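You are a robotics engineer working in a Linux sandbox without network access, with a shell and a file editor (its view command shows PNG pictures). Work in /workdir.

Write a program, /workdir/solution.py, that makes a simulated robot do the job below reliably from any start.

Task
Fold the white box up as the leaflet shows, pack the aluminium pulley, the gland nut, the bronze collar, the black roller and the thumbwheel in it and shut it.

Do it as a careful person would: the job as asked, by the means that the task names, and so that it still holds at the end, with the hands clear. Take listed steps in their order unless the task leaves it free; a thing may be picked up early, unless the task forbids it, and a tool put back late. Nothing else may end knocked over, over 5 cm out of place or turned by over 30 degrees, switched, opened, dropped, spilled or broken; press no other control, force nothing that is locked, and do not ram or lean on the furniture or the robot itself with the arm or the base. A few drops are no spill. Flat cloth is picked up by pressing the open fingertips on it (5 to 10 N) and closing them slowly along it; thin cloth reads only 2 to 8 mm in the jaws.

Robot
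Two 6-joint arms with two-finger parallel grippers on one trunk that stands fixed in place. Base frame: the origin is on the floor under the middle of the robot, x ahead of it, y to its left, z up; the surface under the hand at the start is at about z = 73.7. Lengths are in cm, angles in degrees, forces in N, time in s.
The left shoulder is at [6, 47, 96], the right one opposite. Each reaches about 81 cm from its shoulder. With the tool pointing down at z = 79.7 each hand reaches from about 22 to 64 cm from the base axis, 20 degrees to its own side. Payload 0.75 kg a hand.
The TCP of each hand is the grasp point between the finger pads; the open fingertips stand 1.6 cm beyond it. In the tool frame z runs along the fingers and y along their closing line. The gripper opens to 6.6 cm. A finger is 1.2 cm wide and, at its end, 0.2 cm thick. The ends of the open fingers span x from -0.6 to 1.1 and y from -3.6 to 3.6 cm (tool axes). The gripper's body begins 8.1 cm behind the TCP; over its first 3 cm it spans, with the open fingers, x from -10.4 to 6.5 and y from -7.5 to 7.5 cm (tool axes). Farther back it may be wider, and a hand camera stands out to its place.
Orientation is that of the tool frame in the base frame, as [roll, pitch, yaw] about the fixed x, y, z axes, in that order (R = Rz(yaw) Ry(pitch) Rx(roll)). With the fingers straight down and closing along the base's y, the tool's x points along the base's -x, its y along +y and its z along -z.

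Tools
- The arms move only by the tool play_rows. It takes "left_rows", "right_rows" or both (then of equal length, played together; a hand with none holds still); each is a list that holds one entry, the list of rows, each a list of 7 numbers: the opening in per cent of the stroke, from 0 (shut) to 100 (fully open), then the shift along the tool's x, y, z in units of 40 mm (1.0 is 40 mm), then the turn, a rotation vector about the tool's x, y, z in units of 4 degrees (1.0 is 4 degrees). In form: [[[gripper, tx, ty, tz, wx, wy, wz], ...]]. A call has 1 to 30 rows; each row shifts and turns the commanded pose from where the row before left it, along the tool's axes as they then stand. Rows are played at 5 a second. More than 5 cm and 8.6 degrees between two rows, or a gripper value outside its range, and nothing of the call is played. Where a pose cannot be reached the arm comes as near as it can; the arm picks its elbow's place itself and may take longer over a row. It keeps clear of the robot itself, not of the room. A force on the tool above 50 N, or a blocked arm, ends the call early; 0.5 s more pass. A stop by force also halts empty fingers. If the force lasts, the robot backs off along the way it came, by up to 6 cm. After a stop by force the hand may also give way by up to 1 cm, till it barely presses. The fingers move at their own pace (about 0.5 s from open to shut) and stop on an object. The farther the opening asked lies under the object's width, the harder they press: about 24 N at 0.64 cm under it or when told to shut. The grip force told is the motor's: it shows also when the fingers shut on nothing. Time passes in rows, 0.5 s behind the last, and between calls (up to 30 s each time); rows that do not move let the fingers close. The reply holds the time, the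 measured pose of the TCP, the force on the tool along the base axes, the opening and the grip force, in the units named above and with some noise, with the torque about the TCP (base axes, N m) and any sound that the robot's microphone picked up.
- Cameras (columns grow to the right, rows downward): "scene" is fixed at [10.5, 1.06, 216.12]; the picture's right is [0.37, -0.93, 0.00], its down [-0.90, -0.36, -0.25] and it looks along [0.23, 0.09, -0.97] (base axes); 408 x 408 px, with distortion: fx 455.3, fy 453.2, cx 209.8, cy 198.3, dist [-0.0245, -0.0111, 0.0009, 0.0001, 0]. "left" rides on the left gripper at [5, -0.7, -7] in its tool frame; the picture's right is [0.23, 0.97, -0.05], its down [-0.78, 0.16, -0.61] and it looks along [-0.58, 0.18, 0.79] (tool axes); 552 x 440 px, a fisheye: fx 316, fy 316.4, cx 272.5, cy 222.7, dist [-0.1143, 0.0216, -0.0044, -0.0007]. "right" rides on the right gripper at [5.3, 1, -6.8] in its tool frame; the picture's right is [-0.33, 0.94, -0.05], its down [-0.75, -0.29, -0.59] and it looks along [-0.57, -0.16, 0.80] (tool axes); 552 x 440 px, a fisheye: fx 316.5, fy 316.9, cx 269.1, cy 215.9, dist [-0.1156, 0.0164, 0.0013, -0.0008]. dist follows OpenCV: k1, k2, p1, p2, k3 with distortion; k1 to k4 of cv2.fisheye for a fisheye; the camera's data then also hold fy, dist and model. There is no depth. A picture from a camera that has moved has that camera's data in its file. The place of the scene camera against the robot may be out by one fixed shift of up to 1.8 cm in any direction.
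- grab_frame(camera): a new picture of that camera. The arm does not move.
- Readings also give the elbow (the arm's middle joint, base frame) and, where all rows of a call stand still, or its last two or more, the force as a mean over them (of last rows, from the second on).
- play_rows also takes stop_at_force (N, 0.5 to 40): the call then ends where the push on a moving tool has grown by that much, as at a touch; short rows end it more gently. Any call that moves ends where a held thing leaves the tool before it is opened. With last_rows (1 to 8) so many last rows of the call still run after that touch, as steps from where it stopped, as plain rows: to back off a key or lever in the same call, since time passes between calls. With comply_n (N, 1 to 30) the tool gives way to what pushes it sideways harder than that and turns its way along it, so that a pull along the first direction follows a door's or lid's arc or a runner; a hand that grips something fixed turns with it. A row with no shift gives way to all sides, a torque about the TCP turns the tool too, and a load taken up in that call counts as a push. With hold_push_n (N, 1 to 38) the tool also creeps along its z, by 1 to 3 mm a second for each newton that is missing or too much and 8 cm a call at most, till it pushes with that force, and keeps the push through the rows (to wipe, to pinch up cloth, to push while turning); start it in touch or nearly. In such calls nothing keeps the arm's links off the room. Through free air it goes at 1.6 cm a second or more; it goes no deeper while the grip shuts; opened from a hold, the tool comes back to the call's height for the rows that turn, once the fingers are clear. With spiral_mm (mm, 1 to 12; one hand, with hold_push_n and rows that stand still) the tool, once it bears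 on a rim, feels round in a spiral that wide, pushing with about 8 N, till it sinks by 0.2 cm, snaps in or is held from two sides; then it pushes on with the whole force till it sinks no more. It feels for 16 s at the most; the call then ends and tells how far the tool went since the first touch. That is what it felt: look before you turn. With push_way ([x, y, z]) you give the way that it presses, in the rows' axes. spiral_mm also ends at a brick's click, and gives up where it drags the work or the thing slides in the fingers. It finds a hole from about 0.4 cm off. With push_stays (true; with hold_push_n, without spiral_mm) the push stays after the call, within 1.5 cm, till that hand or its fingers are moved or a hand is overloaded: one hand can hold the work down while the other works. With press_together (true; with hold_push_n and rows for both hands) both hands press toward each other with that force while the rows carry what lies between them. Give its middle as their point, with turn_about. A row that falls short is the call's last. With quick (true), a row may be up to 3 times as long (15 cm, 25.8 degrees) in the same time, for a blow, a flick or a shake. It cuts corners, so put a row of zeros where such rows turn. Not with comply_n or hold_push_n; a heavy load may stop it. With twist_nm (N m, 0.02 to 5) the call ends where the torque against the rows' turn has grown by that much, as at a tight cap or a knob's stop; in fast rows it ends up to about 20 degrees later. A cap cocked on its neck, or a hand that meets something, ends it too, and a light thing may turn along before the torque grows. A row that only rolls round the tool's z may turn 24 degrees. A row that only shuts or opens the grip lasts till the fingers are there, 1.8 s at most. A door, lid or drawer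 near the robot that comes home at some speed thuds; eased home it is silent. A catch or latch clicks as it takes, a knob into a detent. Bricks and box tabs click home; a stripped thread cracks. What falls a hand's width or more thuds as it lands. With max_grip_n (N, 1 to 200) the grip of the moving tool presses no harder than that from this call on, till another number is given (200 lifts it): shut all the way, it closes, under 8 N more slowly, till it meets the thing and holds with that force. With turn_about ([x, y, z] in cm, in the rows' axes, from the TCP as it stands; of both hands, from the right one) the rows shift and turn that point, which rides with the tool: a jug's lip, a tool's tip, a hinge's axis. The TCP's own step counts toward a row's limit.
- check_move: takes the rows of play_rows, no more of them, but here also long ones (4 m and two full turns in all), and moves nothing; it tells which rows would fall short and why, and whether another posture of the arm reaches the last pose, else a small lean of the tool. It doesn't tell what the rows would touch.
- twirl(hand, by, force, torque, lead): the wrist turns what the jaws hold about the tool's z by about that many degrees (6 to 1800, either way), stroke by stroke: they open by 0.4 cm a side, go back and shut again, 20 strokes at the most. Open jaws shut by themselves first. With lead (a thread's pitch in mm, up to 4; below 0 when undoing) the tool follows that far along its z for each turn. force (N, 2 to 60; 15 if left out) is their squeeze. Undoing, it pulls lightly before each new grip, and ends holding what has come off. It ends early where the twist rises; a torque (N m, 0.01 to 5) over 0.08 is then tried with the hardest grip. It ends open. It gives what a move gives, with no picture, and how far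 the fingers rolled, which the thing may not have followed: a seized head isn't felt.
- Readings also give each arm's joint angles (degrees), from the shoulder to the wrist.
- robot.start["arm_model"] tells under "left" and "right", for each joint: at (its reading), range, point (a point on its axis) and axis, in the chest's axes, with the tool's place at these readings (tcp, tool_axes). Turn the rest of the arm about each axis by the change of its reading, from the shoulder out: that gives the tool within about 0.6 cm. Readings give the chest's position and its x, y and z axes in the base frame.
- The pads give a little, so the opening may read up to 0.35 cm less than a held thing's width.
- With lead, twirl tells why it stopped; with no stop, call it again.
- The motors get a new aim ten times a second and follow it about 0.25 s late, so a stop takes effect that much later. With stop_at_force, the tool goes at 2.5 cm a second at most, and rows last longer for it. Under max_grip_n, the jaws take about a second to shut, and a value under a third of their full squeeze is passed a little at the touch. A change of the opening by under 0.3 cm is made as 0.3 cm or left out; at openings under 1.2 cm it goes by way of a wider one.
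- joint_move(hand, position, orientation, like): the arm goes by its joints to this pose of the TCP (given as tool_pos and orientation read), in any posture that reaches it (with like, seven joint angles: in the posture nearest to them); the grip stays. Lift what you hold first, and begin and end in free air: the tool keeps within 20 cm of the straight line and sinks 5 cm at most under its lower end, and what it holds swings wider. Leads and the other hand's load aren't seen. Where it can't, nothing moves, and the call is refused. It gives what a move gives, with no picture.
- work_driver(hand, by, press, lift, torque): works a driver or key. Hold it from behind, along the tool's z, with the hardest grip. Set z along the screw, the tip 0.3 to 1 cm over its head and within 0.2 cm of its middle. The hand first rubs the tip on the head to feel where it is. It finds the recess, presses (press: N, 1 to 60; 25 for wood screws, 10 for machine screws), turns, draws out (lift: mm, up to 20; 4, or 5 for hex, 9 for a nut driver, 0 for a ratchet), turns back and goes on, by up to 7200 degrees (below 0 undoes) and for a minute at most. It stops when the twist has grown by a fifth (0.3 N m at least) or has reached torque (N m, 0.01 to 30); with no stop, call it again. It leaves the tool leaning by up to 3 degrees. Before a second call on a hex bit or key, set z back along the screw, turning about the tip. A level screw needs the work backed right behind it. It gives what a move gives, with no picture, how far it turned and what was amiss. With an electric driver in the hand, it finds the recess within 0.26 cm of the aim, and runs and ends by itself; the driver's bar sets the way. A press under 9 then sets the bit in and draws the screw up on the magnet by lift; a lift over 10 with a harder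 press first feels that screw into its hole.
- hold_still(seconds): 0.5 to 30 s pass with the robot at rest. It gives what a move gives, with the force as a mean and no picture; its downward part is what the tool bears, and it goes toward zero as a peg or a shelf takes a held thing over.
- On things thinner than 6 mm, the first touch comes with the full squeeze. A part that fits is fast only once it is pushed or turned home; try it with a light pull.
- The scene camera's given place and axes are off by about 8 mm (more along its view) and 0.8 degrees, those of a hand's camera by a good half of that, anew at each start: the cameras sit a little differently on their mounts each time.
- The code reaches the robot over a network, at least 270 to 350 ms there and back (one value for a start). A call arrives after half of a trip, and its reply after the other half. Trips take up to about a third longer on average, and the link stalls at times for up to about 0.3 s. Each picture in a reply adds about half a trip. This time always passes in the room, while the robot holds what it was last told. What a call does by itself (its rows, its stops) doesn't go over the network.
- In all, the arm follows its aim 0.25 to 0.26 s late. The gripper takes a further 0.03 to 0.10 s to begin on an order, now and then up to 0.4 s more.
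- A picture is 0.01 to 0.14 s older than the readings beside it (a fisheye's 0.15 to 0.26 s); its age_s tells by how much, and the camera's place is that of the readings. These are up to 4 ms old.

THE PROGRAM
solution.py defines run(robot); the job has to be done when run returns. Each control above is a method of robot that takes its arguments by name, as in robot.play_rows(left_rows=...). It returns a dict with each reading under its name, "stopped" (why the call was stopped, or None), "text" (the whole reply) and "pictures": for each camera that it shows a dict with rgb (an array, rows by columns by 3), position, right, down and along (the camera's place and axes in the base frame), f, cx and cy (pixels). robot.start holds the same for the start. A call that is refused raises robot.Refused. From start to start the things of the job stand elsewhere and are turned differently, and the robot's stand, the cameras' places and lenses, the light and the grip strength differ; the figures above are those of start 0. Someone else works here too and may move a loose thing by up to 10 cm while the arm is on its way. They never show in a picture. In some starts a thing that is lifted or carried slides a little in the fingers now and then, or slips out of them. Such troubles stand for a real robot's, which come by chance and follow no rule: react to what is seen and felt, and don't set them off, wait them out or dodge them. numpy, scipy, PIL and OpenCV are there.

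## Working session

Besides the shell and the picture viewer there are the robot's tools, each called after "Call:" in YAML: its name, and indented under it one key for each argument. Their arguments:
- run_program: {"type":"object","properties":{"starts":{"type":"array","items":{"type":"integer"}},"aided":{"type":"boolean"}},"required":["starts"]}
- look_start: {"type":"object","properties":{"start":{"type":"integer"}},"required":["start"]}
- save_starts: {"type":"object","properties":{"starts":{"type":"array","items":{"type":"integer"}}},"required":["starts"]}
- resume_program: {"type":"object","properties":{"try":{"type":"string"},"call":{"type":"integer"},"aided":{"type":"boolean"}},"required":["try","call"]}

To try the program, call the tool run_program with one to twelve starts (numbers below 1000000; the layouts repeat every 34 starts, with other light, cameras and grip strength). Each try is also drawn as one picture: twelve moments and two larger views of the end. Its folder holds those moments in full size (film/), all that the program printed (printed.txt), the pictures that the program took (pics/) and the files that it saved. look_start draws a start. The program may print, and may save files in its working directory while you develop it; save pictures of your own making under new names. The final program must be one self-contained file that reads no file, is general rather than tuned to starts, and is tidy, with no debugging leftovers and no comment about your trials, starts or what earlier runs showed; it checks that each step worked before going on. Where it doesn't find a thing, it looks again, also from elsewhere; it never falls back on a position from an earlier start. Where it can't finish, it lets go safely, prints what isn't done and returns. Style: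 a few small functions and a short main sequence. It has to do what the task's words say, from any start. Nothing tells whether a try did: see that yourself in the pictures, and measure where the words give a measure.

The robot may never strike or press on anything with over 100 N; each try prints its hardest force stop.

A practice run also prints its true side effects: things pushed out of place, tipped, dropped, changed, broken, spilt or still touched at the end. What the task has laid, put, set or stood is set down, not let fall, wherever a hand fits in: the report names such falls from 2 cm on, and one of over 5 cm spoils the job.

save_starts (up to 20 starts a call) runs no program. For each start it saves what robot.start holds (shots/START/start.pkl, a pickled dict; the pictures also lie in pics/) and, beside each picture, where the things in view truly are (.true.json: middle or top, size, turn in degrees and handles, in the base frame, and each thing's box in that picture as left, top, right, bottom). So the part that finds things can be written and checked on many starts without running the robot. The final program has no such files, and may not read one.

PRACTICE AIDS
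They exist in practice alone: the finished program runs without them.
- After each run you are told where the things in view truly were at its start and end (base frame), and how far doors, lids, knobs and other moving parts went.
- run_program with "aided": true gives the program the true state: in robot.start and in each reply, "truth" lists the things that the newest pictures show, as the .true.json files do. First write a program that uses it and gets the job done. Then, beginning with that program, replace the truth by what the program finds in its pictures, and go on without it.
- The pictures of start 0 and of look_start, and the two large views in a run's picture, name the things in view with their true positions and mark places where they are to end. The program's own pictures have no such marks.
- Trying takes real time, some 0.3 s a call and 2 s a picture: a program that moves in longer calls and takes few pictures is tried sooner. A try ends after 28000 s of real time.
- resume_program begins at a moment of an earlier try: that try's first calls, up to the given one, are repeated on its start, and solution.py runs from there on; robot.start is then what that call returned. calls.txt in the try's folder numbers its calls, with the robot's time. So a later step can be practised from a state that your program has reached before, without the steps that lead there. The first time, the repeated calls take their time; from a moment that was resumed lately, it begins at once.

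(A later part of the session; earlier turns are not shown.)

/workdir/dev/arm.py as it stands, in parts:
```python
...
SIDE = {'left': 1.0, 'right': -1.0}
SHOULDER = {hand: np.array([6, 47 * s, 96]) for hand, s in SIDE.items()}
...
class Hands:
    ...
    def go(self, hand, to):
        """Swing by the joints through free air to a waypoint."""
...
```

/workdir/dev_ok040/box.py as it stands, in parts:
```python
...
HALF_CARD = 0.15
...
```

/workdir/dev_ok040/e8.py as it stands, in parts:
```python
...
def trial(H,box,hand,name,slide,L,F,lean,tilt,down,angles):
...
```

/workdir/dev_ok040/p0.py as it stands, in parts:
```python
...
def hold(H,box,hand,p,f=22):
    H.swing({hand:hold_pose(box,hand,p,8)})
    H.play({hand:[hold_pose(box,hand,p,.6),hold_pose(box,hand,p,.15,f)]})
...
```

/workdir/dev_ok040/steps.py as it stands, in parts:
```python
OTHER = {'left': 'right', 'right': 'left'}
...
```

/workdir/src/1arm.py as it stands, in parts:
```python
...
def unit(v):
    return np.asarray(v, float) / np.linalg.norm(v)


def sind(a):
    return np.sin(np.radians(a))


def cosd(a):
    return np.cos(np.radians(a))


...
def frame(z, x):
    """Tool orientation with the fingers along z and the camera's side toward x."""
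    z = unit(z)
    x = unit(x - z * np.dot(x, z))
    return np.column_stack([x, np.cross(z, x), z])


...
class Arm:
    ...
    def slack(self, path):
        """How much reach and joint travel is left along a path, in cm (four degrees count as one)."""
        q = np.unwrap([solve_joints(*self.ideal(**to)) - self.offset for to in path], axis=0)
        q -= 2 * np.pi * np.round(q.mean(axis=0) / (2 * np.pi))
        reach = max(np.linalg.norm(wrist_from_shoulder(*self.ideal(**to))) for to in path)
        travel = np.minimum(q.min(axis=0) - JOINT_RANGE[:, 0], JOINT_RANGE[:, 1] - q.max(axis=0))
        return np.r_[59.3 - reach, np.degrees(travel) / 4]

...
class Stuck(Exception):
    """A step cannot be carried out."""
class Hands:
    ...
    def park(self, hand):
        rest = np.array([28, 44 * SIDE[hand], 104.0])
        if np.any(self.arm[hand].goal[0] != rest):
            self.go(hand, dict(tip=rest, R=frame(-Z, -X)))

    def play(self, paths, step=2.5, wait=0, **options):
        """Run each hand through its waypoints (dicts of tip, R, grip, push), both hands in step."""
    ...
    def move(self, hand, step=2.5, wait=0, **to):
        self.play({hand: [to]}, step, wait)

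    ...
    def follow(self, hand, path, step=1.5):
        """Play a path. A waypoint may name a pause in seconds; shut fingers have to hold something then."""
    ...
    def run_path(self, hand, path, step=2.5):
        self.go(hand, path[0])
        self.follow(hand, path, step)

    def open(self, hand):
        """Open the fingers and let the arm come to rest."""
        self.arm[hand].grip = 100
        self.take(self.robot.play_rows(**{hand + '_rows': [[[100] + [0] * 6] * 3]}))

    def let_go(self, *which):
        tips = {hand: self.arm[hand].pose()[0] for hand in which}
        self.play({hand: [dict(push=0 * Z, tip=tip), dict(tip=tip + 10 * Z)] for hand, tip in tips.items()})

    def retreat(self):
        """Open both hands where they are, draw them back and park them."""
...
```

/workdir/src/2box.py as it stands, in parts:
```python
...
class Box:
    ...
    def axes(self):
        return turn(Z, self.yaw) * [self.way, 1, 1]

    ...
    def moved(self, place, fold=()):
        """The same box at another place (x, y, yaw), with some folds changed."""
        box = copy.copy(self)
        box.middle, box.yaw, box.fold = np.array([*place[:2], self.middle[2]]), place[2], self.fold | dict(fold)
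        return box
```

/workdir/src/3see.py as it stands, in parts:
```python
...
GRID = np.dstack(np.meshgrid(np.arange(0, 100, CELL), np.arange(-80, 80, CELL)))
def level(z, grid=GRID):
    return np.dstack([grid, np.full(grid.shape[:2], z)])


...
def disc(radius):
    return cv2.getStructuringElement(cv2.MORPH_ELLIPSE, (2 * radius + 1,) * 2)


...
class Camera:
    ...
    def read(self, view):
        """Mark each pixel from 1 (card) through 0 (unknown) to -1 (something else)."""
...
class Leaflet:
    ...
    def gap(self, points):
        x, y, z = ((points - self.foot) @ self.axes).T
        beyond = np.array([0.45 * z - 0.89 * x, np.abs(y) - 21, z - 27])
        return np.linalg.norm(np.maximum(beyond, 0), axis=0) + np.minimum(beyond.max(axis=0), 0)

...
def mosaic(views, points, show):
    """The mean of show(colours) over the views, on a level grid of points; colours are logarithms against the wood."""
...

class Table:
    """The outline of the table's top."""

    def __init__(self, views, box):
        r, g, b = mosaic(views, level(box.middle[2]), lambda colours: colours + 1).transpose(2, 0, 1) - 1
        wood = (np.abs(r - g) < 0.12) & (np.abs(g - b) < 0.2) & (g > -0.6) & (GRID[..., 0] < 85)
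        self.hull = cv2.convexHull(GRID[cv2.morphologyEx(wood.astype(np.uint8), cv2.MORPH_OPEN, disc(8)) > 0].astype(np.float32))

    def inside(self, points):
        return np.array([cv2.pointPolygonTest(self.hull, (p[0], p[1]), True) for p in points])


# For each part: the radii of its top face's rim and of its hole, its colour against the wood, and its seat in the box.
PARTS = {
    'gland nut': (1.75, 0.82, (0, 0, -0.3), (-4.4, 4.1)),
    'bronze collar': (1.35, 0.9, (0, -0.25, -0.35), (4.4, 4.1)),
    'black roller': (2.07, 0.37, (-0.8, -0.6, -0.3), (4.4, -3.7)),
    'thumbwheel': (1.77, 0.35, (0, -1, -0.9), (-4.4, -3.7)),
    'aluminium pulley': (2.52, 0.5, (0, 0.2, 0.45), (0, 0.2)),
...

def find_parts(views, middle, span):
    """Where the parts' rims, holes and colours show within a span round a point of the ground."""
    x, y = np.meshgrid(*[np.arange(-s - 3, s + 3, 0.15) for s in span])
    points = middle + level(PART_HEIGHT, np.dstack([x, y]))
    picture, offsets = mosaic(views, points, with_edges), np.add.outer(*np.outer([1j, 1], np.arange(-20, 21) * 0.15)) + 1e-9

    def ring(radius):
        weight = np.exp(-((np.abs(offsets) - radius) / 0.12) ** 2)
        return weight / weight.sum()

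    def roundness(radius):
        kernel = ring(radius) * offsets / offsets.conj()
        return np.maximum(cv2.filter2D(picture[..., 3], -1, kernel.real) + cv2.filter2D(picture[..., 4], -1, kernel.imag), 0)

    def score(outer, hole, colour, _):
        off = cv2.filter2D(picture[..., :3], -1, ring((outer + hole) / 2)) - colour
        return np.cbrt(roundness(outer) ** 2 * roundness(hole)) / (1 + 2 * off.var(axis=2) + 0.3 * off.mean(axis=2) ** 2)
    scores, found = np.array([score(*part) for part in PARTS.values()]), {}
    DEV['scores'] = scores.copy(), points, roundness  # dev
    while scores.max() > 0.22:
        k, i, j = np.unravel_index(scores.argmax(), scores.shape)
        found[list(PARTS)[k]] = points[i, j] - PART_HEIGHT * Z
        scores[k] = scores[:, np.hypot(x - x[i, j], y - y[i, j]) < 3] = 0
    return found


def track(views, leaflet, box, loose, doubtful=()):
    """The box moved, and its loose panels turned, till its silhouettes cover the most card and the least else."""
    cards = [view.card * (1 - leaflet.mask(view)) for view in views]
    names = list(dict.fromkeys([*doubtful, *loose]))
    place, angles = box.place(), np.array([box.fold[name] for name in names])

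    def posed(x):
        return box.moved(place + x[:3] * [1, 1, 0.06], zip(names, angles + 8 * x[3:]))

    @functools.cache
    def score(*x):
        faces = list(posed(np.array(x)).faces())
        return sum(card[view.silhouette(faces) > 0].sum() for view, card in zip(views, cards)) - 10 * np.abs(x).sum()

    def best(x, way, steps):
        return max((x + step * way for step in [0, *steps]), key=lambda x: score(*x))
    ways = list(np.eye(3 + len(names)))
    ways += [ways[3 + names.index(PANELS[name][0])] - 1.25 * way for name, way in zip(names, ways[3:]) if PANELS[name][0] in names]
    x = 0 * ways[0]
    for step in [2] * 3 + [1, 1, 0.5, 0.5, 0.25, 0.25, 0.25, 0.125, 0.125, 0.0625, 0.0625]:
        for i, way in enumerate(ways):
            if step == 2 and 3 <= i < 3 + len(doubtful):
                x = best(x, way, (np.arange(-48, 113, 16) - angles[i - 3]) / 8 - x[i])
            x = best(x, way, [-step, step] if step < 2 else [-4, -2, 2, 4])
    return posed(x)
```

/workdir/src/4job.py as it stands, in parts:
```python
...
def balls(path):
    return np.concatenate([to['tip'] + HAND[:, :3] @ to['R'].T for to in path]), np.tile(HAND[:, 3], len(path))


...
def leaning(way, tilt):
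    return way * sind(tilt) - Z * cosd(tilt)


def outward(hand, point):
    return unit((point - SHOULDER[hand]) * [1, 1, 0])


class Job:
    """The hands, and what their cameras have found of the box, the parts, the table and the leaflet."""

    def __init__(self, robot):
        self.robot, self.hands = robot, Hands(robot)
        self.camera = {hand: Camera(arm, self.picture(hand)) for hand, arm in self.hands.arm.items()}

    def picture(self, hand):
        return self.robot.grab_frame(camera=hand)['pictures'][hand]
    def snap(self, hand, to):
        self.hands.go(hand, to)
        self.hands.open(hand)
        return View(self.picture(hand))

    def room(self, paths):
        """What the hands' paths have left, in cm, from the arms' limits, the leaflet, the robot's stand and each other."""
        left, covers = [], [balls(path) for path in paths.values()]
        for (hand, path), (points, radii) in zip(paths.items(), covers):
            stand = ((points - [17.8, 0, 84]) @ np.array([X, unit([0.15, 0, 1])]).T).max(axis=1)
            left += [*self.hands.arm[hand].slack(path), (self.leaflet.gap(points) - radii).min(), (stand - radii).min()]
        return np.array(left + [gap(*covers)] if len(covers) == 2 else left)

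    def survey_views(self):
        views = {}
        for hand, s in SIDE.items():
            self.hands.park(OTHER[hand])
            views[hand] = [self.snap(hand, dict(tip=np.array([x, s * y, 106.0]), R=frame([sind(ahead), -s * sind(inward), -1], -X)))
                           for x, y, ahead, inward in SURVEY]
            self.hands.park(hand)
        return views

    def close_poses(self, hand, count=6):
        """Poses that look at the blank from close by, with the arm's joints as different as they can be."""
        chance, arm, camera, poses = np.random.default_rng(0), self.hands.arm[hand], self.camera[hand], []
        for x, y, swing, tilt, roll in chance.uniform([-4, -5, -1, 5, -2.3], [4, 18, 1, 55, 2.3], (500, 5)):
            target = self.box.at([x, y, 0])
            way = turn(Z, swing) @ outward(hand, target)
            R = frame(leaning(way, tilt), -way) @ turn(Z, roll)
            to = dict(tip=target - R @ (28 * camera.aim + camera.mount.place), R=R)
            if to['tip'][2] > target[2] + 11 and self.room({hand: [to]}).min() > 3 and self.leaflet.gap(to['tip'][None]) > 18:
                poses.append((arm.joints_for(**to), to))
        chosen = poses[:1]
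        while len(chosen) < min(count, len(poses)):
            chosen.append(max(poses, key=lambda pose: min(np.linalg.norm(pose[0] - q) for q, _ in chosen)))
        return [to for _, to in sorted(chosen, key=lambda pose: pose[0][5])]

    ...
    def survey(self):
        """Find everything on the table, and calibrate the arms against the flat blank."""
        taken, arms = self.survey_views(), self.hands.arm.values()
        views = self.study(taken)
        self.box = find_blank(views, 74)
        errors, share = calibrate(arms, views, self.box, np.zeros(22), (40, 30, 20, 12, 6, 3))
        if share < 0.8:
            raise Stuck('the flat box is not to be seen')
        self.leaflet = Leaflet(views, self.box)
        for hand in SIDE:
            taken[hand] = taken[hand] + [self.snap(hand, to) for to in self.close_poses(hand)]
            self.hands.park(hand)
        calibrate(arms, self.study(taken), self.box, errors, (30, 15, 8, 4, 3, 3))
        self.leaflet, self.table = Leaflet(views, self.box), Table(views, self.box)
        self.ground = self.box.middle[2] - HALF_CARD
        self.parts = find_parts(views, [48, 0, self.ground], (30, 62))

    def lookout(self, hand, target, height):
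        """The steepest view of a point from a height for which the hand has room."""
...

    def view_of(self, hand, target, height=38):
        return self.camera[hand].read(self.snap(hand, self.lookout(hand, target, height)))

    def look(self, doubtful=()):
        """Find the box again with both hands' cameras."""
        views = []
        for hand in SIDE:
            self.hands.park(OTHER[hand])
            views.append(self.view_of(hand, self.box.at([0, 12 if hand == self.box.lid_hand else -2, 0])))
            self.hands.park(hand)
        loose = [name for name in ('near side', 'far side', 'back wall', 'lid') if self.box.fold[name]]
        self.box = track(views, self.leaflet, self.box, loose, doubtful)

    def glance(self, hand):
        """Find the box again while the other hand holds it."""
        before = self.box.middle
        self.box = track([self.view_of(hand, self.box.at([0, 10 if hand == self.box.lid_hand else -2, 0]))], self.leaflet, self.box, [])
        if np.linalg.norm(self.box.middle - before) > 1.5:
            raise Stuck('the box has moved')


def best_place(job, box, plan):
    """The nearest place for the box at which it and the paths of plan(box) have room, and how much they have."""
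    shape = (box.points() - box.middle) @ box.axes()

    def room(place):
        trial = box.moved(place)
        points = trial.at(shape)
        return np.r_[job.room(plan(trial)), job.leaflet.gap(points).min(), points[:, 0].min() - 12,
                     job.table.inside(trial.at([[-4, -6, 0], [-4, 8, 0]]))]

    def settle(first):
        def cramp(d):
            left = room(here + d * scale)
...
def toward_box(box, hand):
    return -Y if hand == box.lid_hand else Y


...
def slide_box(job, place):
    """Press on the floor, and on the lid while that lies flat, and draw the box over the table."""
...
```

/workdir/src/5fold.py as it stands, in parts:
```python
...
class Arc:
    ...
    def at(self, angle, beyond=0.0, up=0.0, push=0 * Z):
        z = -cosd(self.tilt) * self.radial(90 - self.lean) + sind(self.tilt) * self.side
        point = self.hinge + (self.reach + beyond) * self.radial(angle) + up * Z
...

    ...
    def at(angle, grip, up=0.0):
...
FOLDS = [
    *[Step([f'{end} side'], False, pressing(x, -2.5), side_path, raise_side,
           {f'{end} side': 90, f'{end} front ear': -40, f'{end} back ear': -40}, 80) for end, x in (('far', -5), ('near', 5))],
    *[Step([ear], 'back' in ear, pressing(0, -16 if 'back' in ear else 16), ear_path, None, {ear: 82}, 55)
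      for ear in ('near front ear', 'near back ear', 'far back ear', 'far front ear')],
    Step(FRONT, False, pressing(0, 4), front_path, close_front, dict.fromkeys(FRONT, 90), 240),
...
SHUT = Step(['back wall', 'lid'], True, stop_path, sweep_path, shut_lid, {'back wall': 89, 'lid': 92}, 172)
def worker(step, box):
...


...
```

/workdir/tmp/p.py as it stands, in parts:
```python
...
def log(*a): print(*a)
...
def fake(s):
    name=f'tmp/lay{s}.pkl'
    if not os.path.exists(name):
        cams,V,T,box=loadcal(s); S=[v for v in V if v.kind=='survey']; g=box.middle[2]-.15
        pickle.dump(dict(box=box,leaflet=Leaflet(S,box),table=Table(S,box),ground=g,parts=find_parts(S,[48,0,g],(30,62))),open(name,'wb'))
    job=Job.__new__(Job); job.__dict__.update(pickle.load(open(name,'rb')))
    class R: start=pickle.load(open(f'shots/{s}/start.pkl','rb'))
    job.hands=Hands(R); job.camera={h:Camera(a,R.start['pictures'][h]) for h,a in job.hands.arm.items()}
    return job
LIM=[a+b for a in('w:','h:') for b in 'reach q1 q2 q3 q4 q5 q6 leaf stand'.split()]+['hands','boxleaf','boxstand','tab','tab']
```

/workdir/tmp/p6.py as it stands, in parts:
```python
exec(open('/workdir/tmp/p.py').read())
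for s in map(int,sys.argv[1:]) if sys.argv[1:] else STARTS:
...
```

```bash
cd /workdir && python - <<'EOF'
s=open('src/4job.py').read()
a=s.index("    def room(self"); b=s.index("    def survey_views")
s=s[:a]+'''    def room(self, hand, path):
        """What a path has left, in cm, from each of the arm's limits, from the leaflet and from the robot's stand."""
        points, radii = balls(path)
        stand = ((points - [17.8, 0, 84]) @ np.array([X, unit([0.15, 0, 1])]).T).max(axis=1)
        return [*self.hands.arm[hand].slack(path), (self.leaflet.gap(points) - radii).min(), (stand - radii).min()]

'''+s[b:]
s=s.replace("self.room({hand: [to]}).min() > 3","min(self.room(hand, [to])) > 3").replace("self.room({hand: [to]})","self.room(hand, [to])")
s=s.replace('''        return np.r_[job.room(plan(trial)), job.leaflet.gap(points).min(), points[:, 0].min() - 12,
                     job.table.inside(trial.at([[-4, -6, 0], [-4, 8, 0]]))]''','''        return np.r_[np.ravel([job.room(*work) for work in plan(trial).items()]), job.leaflet.gap(points).min(),
                     points[:, 0].min() - 12, job.table.inside(trial.at([[-4, -6, 0], [-4, 8, 0]]))]''')
s=s.replace("Table(views, self.box)","find_table(views, self.box)")
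s=s.replace('''    def look(self, doubtful=()):
        """Find the box again with both hands' cameras."""''','''    def look(self, hoped=()):
        """Find the box again with both hands' cameras, and whether some folds have come out as hoped."""''')
s=s.replace('''        self.box = track(views, self.leaflet, self.box, loose, doubtful)
''','''        guesses = [self.box.moved(self.box.place(), hoped)] + [self.box] * bool(hoped)
        self.box = max((track(views, self.leaflet, guess, loose, hoped) for guess in guesses), key=lambda fit: fit[1])[0]
''')
s=s.replace('''        before = self.box.middle
        self.box = track([self.view_of(hand, self.box.at([0, 10 if hand == self.box.lid_hand else -2, 0]))], self.leaflet, self.box, [])
''','''        before = self.box.middle
        self.box = track([self.view_of_box(hand)], self.leaflet, self.box)[0]
''')
s=s.replace("self.view_of(hand, self.box.at([0, 12 if hand == self.box.lid_hand else -2, 0]))","self.view_of_box(hand)")
s=s.replace('''    def view_of(self, hand, target, height=38):
        return self.camera[hand].read(self.snap(hand, self.lookout(hand, target, height)))
''','''    def view_of(self, hand, target, height):
        return self.camera[hand].read(self.snap(hand, self.lookout(hand, target, height)))

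    def view_of_box(self, hand):
        return self.view_of(hand, self.box.at([0, 12 if hand == self.box.lid_hand else -2, 0]), 38)
''')
s=s.replace('''            raise Stuck('the box has moved')
''','''            raise Stuck('the box has moved')

    def find_part(self, name):
        """Look at a part from close by; if it is not where it was, look over the whole table."""
        for _ in range(2):
            if name in self.parts:
                spot = self.parts.pop(name)
                self.hands.park(OTHER[nearer_hand(spot)])
                self.parts |= find_parts([self.view_of(nearer_hand(spot), spot, 27)], spot, (12, 12), 0.33)
                if name in self.parts:
                    return self.parts[name]
            views = [self.camera[hand].read(view) for hand, own in self.survey_views().items() for view in own]
            self.parts |= find_parts(views, [48, 0, self.ground], (30, 62), 0.2)
        raise Stuck(f'the {name} is not to be seen')
''')
s=s.replace("self.ground], (30, 62))\n\n","self.ground], (30, 62), 0.2)\n\n")
s=s.replace('''class Job:''','''def nearer_hand(point):
    return 'left' if point[1] > 0 else 'right'


class Job:''')
open('src/4job.py','w').write(s)
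s=open('src/3see.py').read()
a=s.index("class Table:"); b=s.index("# For each part: the radii")
s=s[:a]+'''class Area:
    """The convex piece of ground that some points span."""

    def __init__(self, points):
        self.hull = cv2.convexHull(points[:, :2].astype(np.float32))

    def inside(self, points):
        return np.array([cv2.pointPolygonTest(self.hull, (p[0], p[1]), True) for p in points])


def find_table(views, box):
    r, g, b = mosaic(views, level(box.middle[2]), lambda colours: colours + 1).transpose(2, 0, 1) - 1
    wood = (np.abs(r - g) < 0.12) & (np.abs(g - b) < 0.2) & (g > -0.6) & (GRID[..., 0] < 85)
    return Area(GRID[cv2.morphologyEx(wood.astype(np.uint8), cv2.MORPH_OPEN, disc(8)) > 0])


'''+s[b:]
s=s.replace("def find_parts(views, middle, span):","def find_parts(views, middle, span, least):").replace("scores.max() > 0.22","scores.max() > least")
s=s.replace("def track(views, leaflet, box, loose, doubtful=()):","def track(views, leaflet, box, loose=(), doubtful=()):").replace("    return posed(x)\n","    return posed(x), score(*x)\n")
open('src/3see.py','w').write(s)
s=open('tmp/p.py').read().replace("Table(S,box)","find_table(S,box)").replace("(30,62))","(30,62),.2)").replace("['hands',","["); open('tmp/p.py','w').write(s)
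EOF
rm tmp/lay*.pkl
cat > src/6pack.py <<'EOF'


PACKING_TILT = 18


def grasp_pose(spot, heading, tilt, height=0.0):
    """Fingers on both sides of a part at a spot, leaning toward a heading."""
    way = X * cosd(heading) + Y * sind(heading)
    return dict(tip=spot + (height + 0.35 + 0.49 * sind(tilt)) * Z + 0.8 * sind(tilt) * way, R=frame(leaning(way, tilt), -way))


def heading_of(way):
    return np.degrees(np.arctan2(way[1], way[0]))


def best_heading(job, hand, name, spot, tilt):
    """The heading at which the open hand has room round a part at a spot on the table, or None."""
    others = [(job.box.points(), 0.5)] + [([at + Z], PARTS[other][0] + 0.3) for other, at in job.parts.items() if other != name]

    def room(heading):
        path = [grasp_pose(spot, heading, tilt, height) for height in (0, 4, 9)]
        return min(1.5, *job.room(hand, path), *[gap(balls(path), other) for other in others])
    heading = max(heading_of(outward(hand, spot)) + np.array(sorted(range(-90, 91, 15), key=abs)), key=room)
    return heading if room(heading) > 0.2 else None


def carry_path(job, source, target, tilt):
    """Up from one grasp (spot and heading), just over whatever of the box lies between, and down to another."""
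    line, points = np.linspace(np.r_[source], np.r_[target], 8), job.box.points()
    top = points[cdist(points[:, :2], line[:, :2]).min(axis=1) < 9, 2].max(initial=job.ground) + 3
    return ([grasp_pose(*source, tilt)] + [grasp_pose(p[:3], p[3], tilt, top - p[2]) for p in line]
            + [grasp_pose(*target, tilt, 1.5), grasp_pose(*target, tilt)])


def move_part(job, hand, name, path):
    hands, arm = job.hands, job.hands.arm[hand]
    first, last = (to | dict(tip=to['tip'] + 9 * Z, grip=100) for to in (path[0], path[-1]))
    hands.run_path(hand, [first, path[0] | dict(grip=100, pause=0), path[0] | dict(grip=0, pause=0.8)])
    if not -0.6 < arm.width - 2 * PARTS[name][0] < 1.3:
        raise Stuck(f'the {name} is not well between the fingers')
    hands.follow(hand, path[1:-1] + [path[-1] | dict(grip=0, pause=0.4)], step=2.5)
    hands.move(hand, grip=min(100, (arm.width + 1.1) / 0.066), wait=4)
    hands.move(hand, tip=last['tip'])


def work_area(job, plans):
    """The ground that the box and the low parts of the hands will sweep in some plans, each with its folds."""
    box, points = job.box, []
    for plan, result in plans:
        place = best_place(job, box, plan)[0]
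        points += [box.moved(p).points() for p in np.linspace(box.place(), place, 3)]
        middles, radii = balls(sum(plan(box.moved(place)).values(), []))
        points.append(middles[middles[:, 2] - radii < job.ground + 3])
        box = box.moved(place, result)
    return Area(np.concatenate(points))


def set_aside(job, name, area):
    """Put a part down within easy reach and well clear of an area."""
    spot = job.find_part(name)
    hand, spots = nearer_hand(spot), level(job.ground, GRID[::4, ::4]).reshape(-1, 3)
    apart = cdist(spots, [SHOULDER[hand] * [1, 1, 0.77]] + [at for other, at in job.parts.items() if other != name])
    spots = spots[(job.table.inside(spots) > 4.5) & (job.leaflet.gap(spots) > 7) & (apart.min(axis=1) > 7.5)
                  & (apart[:, 0] < 61) & (spots[:, 0] > 27)]
    spots = spots[np.argsort(np.maximum(area.inside(spots), -12) + 0.05 * np.linalg.norm(spots - spot, axis=1))]
    for tilt in (PACKING_TILT, 5, 30, 42):
        heading = best_heading(job, hand, name, spot, tilt)
        for target in spots[:40 * (heading is not None)]:
            end = best_heading(job, hand, name, target, tilt)
            if end is not None and min(job.room(hand, path := carry_path(job, (spot, heading), (target, end), tilt))) > 0.2:
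                move_part(job, hand, name, path)
                job.parts[name] = target
                return job.hands.park(hand)
    raise Stuck(f'the {name} cannot be taken where it lies')


def make_room(job, plans, movable=PARTS):
    """Set parts aside and slide the box till the first of the plans can be carried out."""
    for _ in range(4):
        area, margin = work_area(job, plans[:1]), 4.5 + 0.2 * np.ptp(job.box.points()[:, 2])
        in_way = [name for name in movable if name in job.parts and area.inside([job.parts[name]]) > -margin]
        for name in in_way:
            persist(job, set_aside, name, work_area(job, plans))
        place = best_place(job, job.box, plans[0][0])[0]
        if np.all(place == job.box.place()):
            return
        slide_box(job, place)
        job.look()


def persist(job, action, *details):
    """Try an action again, from parked hands, when it gets stuck."""
    for left in (3, 2, 1, 0):
        try:
            return action(job, *details)
        except Stuck as trouble:
            log('   STUCK', trouble)  # dev
            if not left:
                raise
            job.hands.retreat()
            job.look()


def seat(box, hand, name):
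    return box.at([*PARTS[name][3], HALF_CARD]), heading_of(box.axes() @ toward_box(box, hand))


def packing_paths(box):
    return {hand: [grasp_pose(*seat(box, hand, name), PACKING_TILT, height) for name in PARTS
                   for height in (0, 19 if hand == box.lid_hand else 10)] for hand in SIDE}


def pack(job, name):
    spot = job.find_part(name)
    if best_heading(job, nearer_hand(spot), name, spot, PACKING_TILT) is None:
        set_aside(job, name, Area(job.box.points()))
        spot = job.find_part(name)
    hand = nearer_hand(spot)
    heading = best_heading(job, hand, name, spot, PACKING_TILT)
    if heading is None:
        raise Stuck(f'the {name} cannot be taken where it lies')
    path = carry_path(job, (spot, heading), seat(job.box, hand, name), PACKING_TILT)
    move_part(job, hand, name, path)
    job.hands.play({hand: [path[-3]]})
    job.hands.park(hand)
    job.look()


def plan_of(step):
    return functools.partial(step_paths, step), step.result


def fold(job, step, attempt):
    hands, hand, name = job.hands, worker(step, job.box), step.panels[0]
    hands.run_path(OTHER[hand], step.hold(job.box, OTHER[hand]))
    job.glance(hand)
    hands.go(hand, step.path(job.box, name)[0])
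    if step.work:
        step.work(job, name, attempt)
    else:
        hands.follow(hand, step.path(job.box, name))
    hands.park(hand)
    hands.let_go(OTHER[hand])


def carry_out(job, step, later=(), movable=PARTS):
    """Do a step of the leaflet, look at what came of it, and do it again if need be."""
    for attempt in range(5):
        try:
            make_room(job, [plan_of(s) for s in (step, *later)], movable)
            fold(job, step, attempt)
        except Stuck as trouble:
            log('   STUCK', trouble)  # dev
            job.hands.retreat()
        job.look(step.result)
        if sum(job.box.fold[name] for name in step.panels) >= step.least:
            return
    raise Stuck(f'the {step.panels[-1]} does not stay folded')


def run(robot):
    job = Job(robot)
    try:
        job.survey()
        for i, step in enumerate(FOLDS):
            carry_out(job, step, FOLDS[i + 1:] + [SHUT])
        persist(job, make_room, [(packing_paths, {}), plan_of(SHUT)])
        for name in PARTS:
            persist(job, pack, name)
        carry_out(job, SHUT, movable=())
    except Stuck as trouble:
        job.hands.retreat()
        print(f'Not done: {trouble}.')
EOF
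python tmp/p6.py
```

```text
1 [33 -4 -14] 1s fs | ns[42 -1 7] | nfe | nbe | fbe[39 2 13] | ffe[35 -2 5] | fw | bw[33 1 5] | fw[35 1 -4] | nw[38 -6 4] | f[37 -3 1] | bw
7 [46 -8 20] 1s fs[39 -10 1] | ns[41 -5 15] | nfe | nbe[42 -5 9] | fbe[38 -1 17] | ffe[35 -4 11] | fw | bw[33 1 8] | fw[34 -3 16] | nw[39 -3 6] | f[38 -1 3] | bw
9 [41 -12 39] 1s fs[34 -12 14] | ns[39 -7 29] | nfe | nbe[41 -6 8] | fbe[37 -2 18] | ffe[35 -4 14] | fw | bw[33 1 11] | fw[35 -1 20] | nw[44 -3 10] | f[42 0 7] | bw
10 [44 2 -0] 1s fs[40 -0 -15] | ns[43 4 -2] | nfe | nbe | fbe[41 6 3] | ffe[36 1 -8] | fw | bw[35 2 -7] | fw[36 -0 -3] | nw[44 -4 10] | f[42 -0 7] | bw
13 [45 -10 39] 1s fs[36 -11 10] | ns[41 -3 13] | nfe | nbe[42 -3 9] | fbe[39 0 16] | ffe[35 -3 9] | fw | bw[34 1 -1] | fw[35 -0 -4] | nw[44 -4 10] | f[42 0 4] | bw
14 [44 -3 174] 2s fs[39 -0 193] | ns[43 -3 183] | nfe | nbe | fbe[40 -5 177] | ffe[39 2 190] | fw | bw[39 -5 203] | fw[38 -3 181] | nw[41 1 172] | f | bw
17 [36 -4 -17] 1s fs | ns[43 2 2] | nfe | nbe | fbe[40 4 7] | ffe[36 -1 -2] | fw | bw[34 1 -2] | fw[36 -0 -3] | nw[44 -3 10] | f[42 -0 7] | bw
23 [38 -11 44] 1s fs[34 -12 14] | ns[39 -7 29] | nfe | nbe[41 -7 8] | fbe[37 -2 18] | ffe[35 -4 14] | fw | bw[33 1 10] | fw[34 -1 19] | nw[44 -4 10] | f[42 -0 6] | bw
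29 [33 -18 -11] 1s fs[32 -13 -10] | ns[41 -3 13] | nfe | nbe[42 -3 9] | fbe[38 -0 16] | ffe[35 -3 10] | fw | bw[33 1 10] | fw[34 -1 19] | nw[43 -3 10] | f[42 0 7] | bw
30 [36 -4 1] 1s fs[34 -4 3] | ns[40 -2 18] | nfe | nbe[40 -8 10] 0.8!boxleaf,w:q6 | fbe[36 -3 19] | ffe[35 -4 15] | fw | bw[33 1 11] | fw[35 -1 20] | nw[44 -4 10] | f[42 -0 4] | bw
31 [46 -14 205] 1s fs[42 -11 217] | ns[44 -8 198] | nfe[43 -6 189] | nbe | fbe[40 -8 185] | ffe[36 -3 195] | fw | bw | fw[35 -1 184] | nw[39 4 174] | f[38 2 177] | bw
33 [36 -4 -14] 1s fs | ns[43 0 5] | nfe | nbe | fbe[40 3 11] | ffe[36 -2 2] | fw | bw[34 1 2] | fw[35 0 -4] | nw[42 -11 6] | f[38 -3 -2] | bw
```

```bash
cd /workdir && ls && wc -l src/* dev/*
```

```text
dev
dev_ok040
last.sh
mk.sh
pics
rec.py
runs
shots
show.sh
solution.py
src
start0
tmp
   267 src/1arm.py
    81 src/2box.py
   299 src/3see.py
   208 src/4job.py
   278 src/5fold.py
   173 src/6pack.py
   224 dev/arm.py
    26 dev/base0.py
    79 dev/box.py
    21 dev/cam.py
    41 dev/devlog.py
    27 dev/dry.py
    16 dev/e1.py
    28 dev/e10.py
    26 dev/e11.py
    12 dev/e12.py
    20 dev/e13.py
    19 dev/e14.py
    18 dev/e15.py
     4 dev/e16.py
     3 dev/e17.py
     7 dev/e18.py
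    10 dev/e19.py
    43 dev/e2.py
    12 dev/e20.py
     4 dev/e21.py
    15 dev/e22.py
    41 dev/e23.py
    17 dev/e2lib.py
    27 dev/e3.py
    13 dev/e4.py
    32 dev/e5.py
    24 dev/e6.py
    47 dev/e7.py
    28 dev/e8.py
    13 dev/e9.py
    40 dev/flat.py
    22 dev/kin.py
    85 dev/lid.py
    37 dev/p0.py
    87 dev/pack.py
   271 dev/see.py
   295 dev/steps.py
    25 dev/x0.py
    17 dev/x1.py
  3082 total
```

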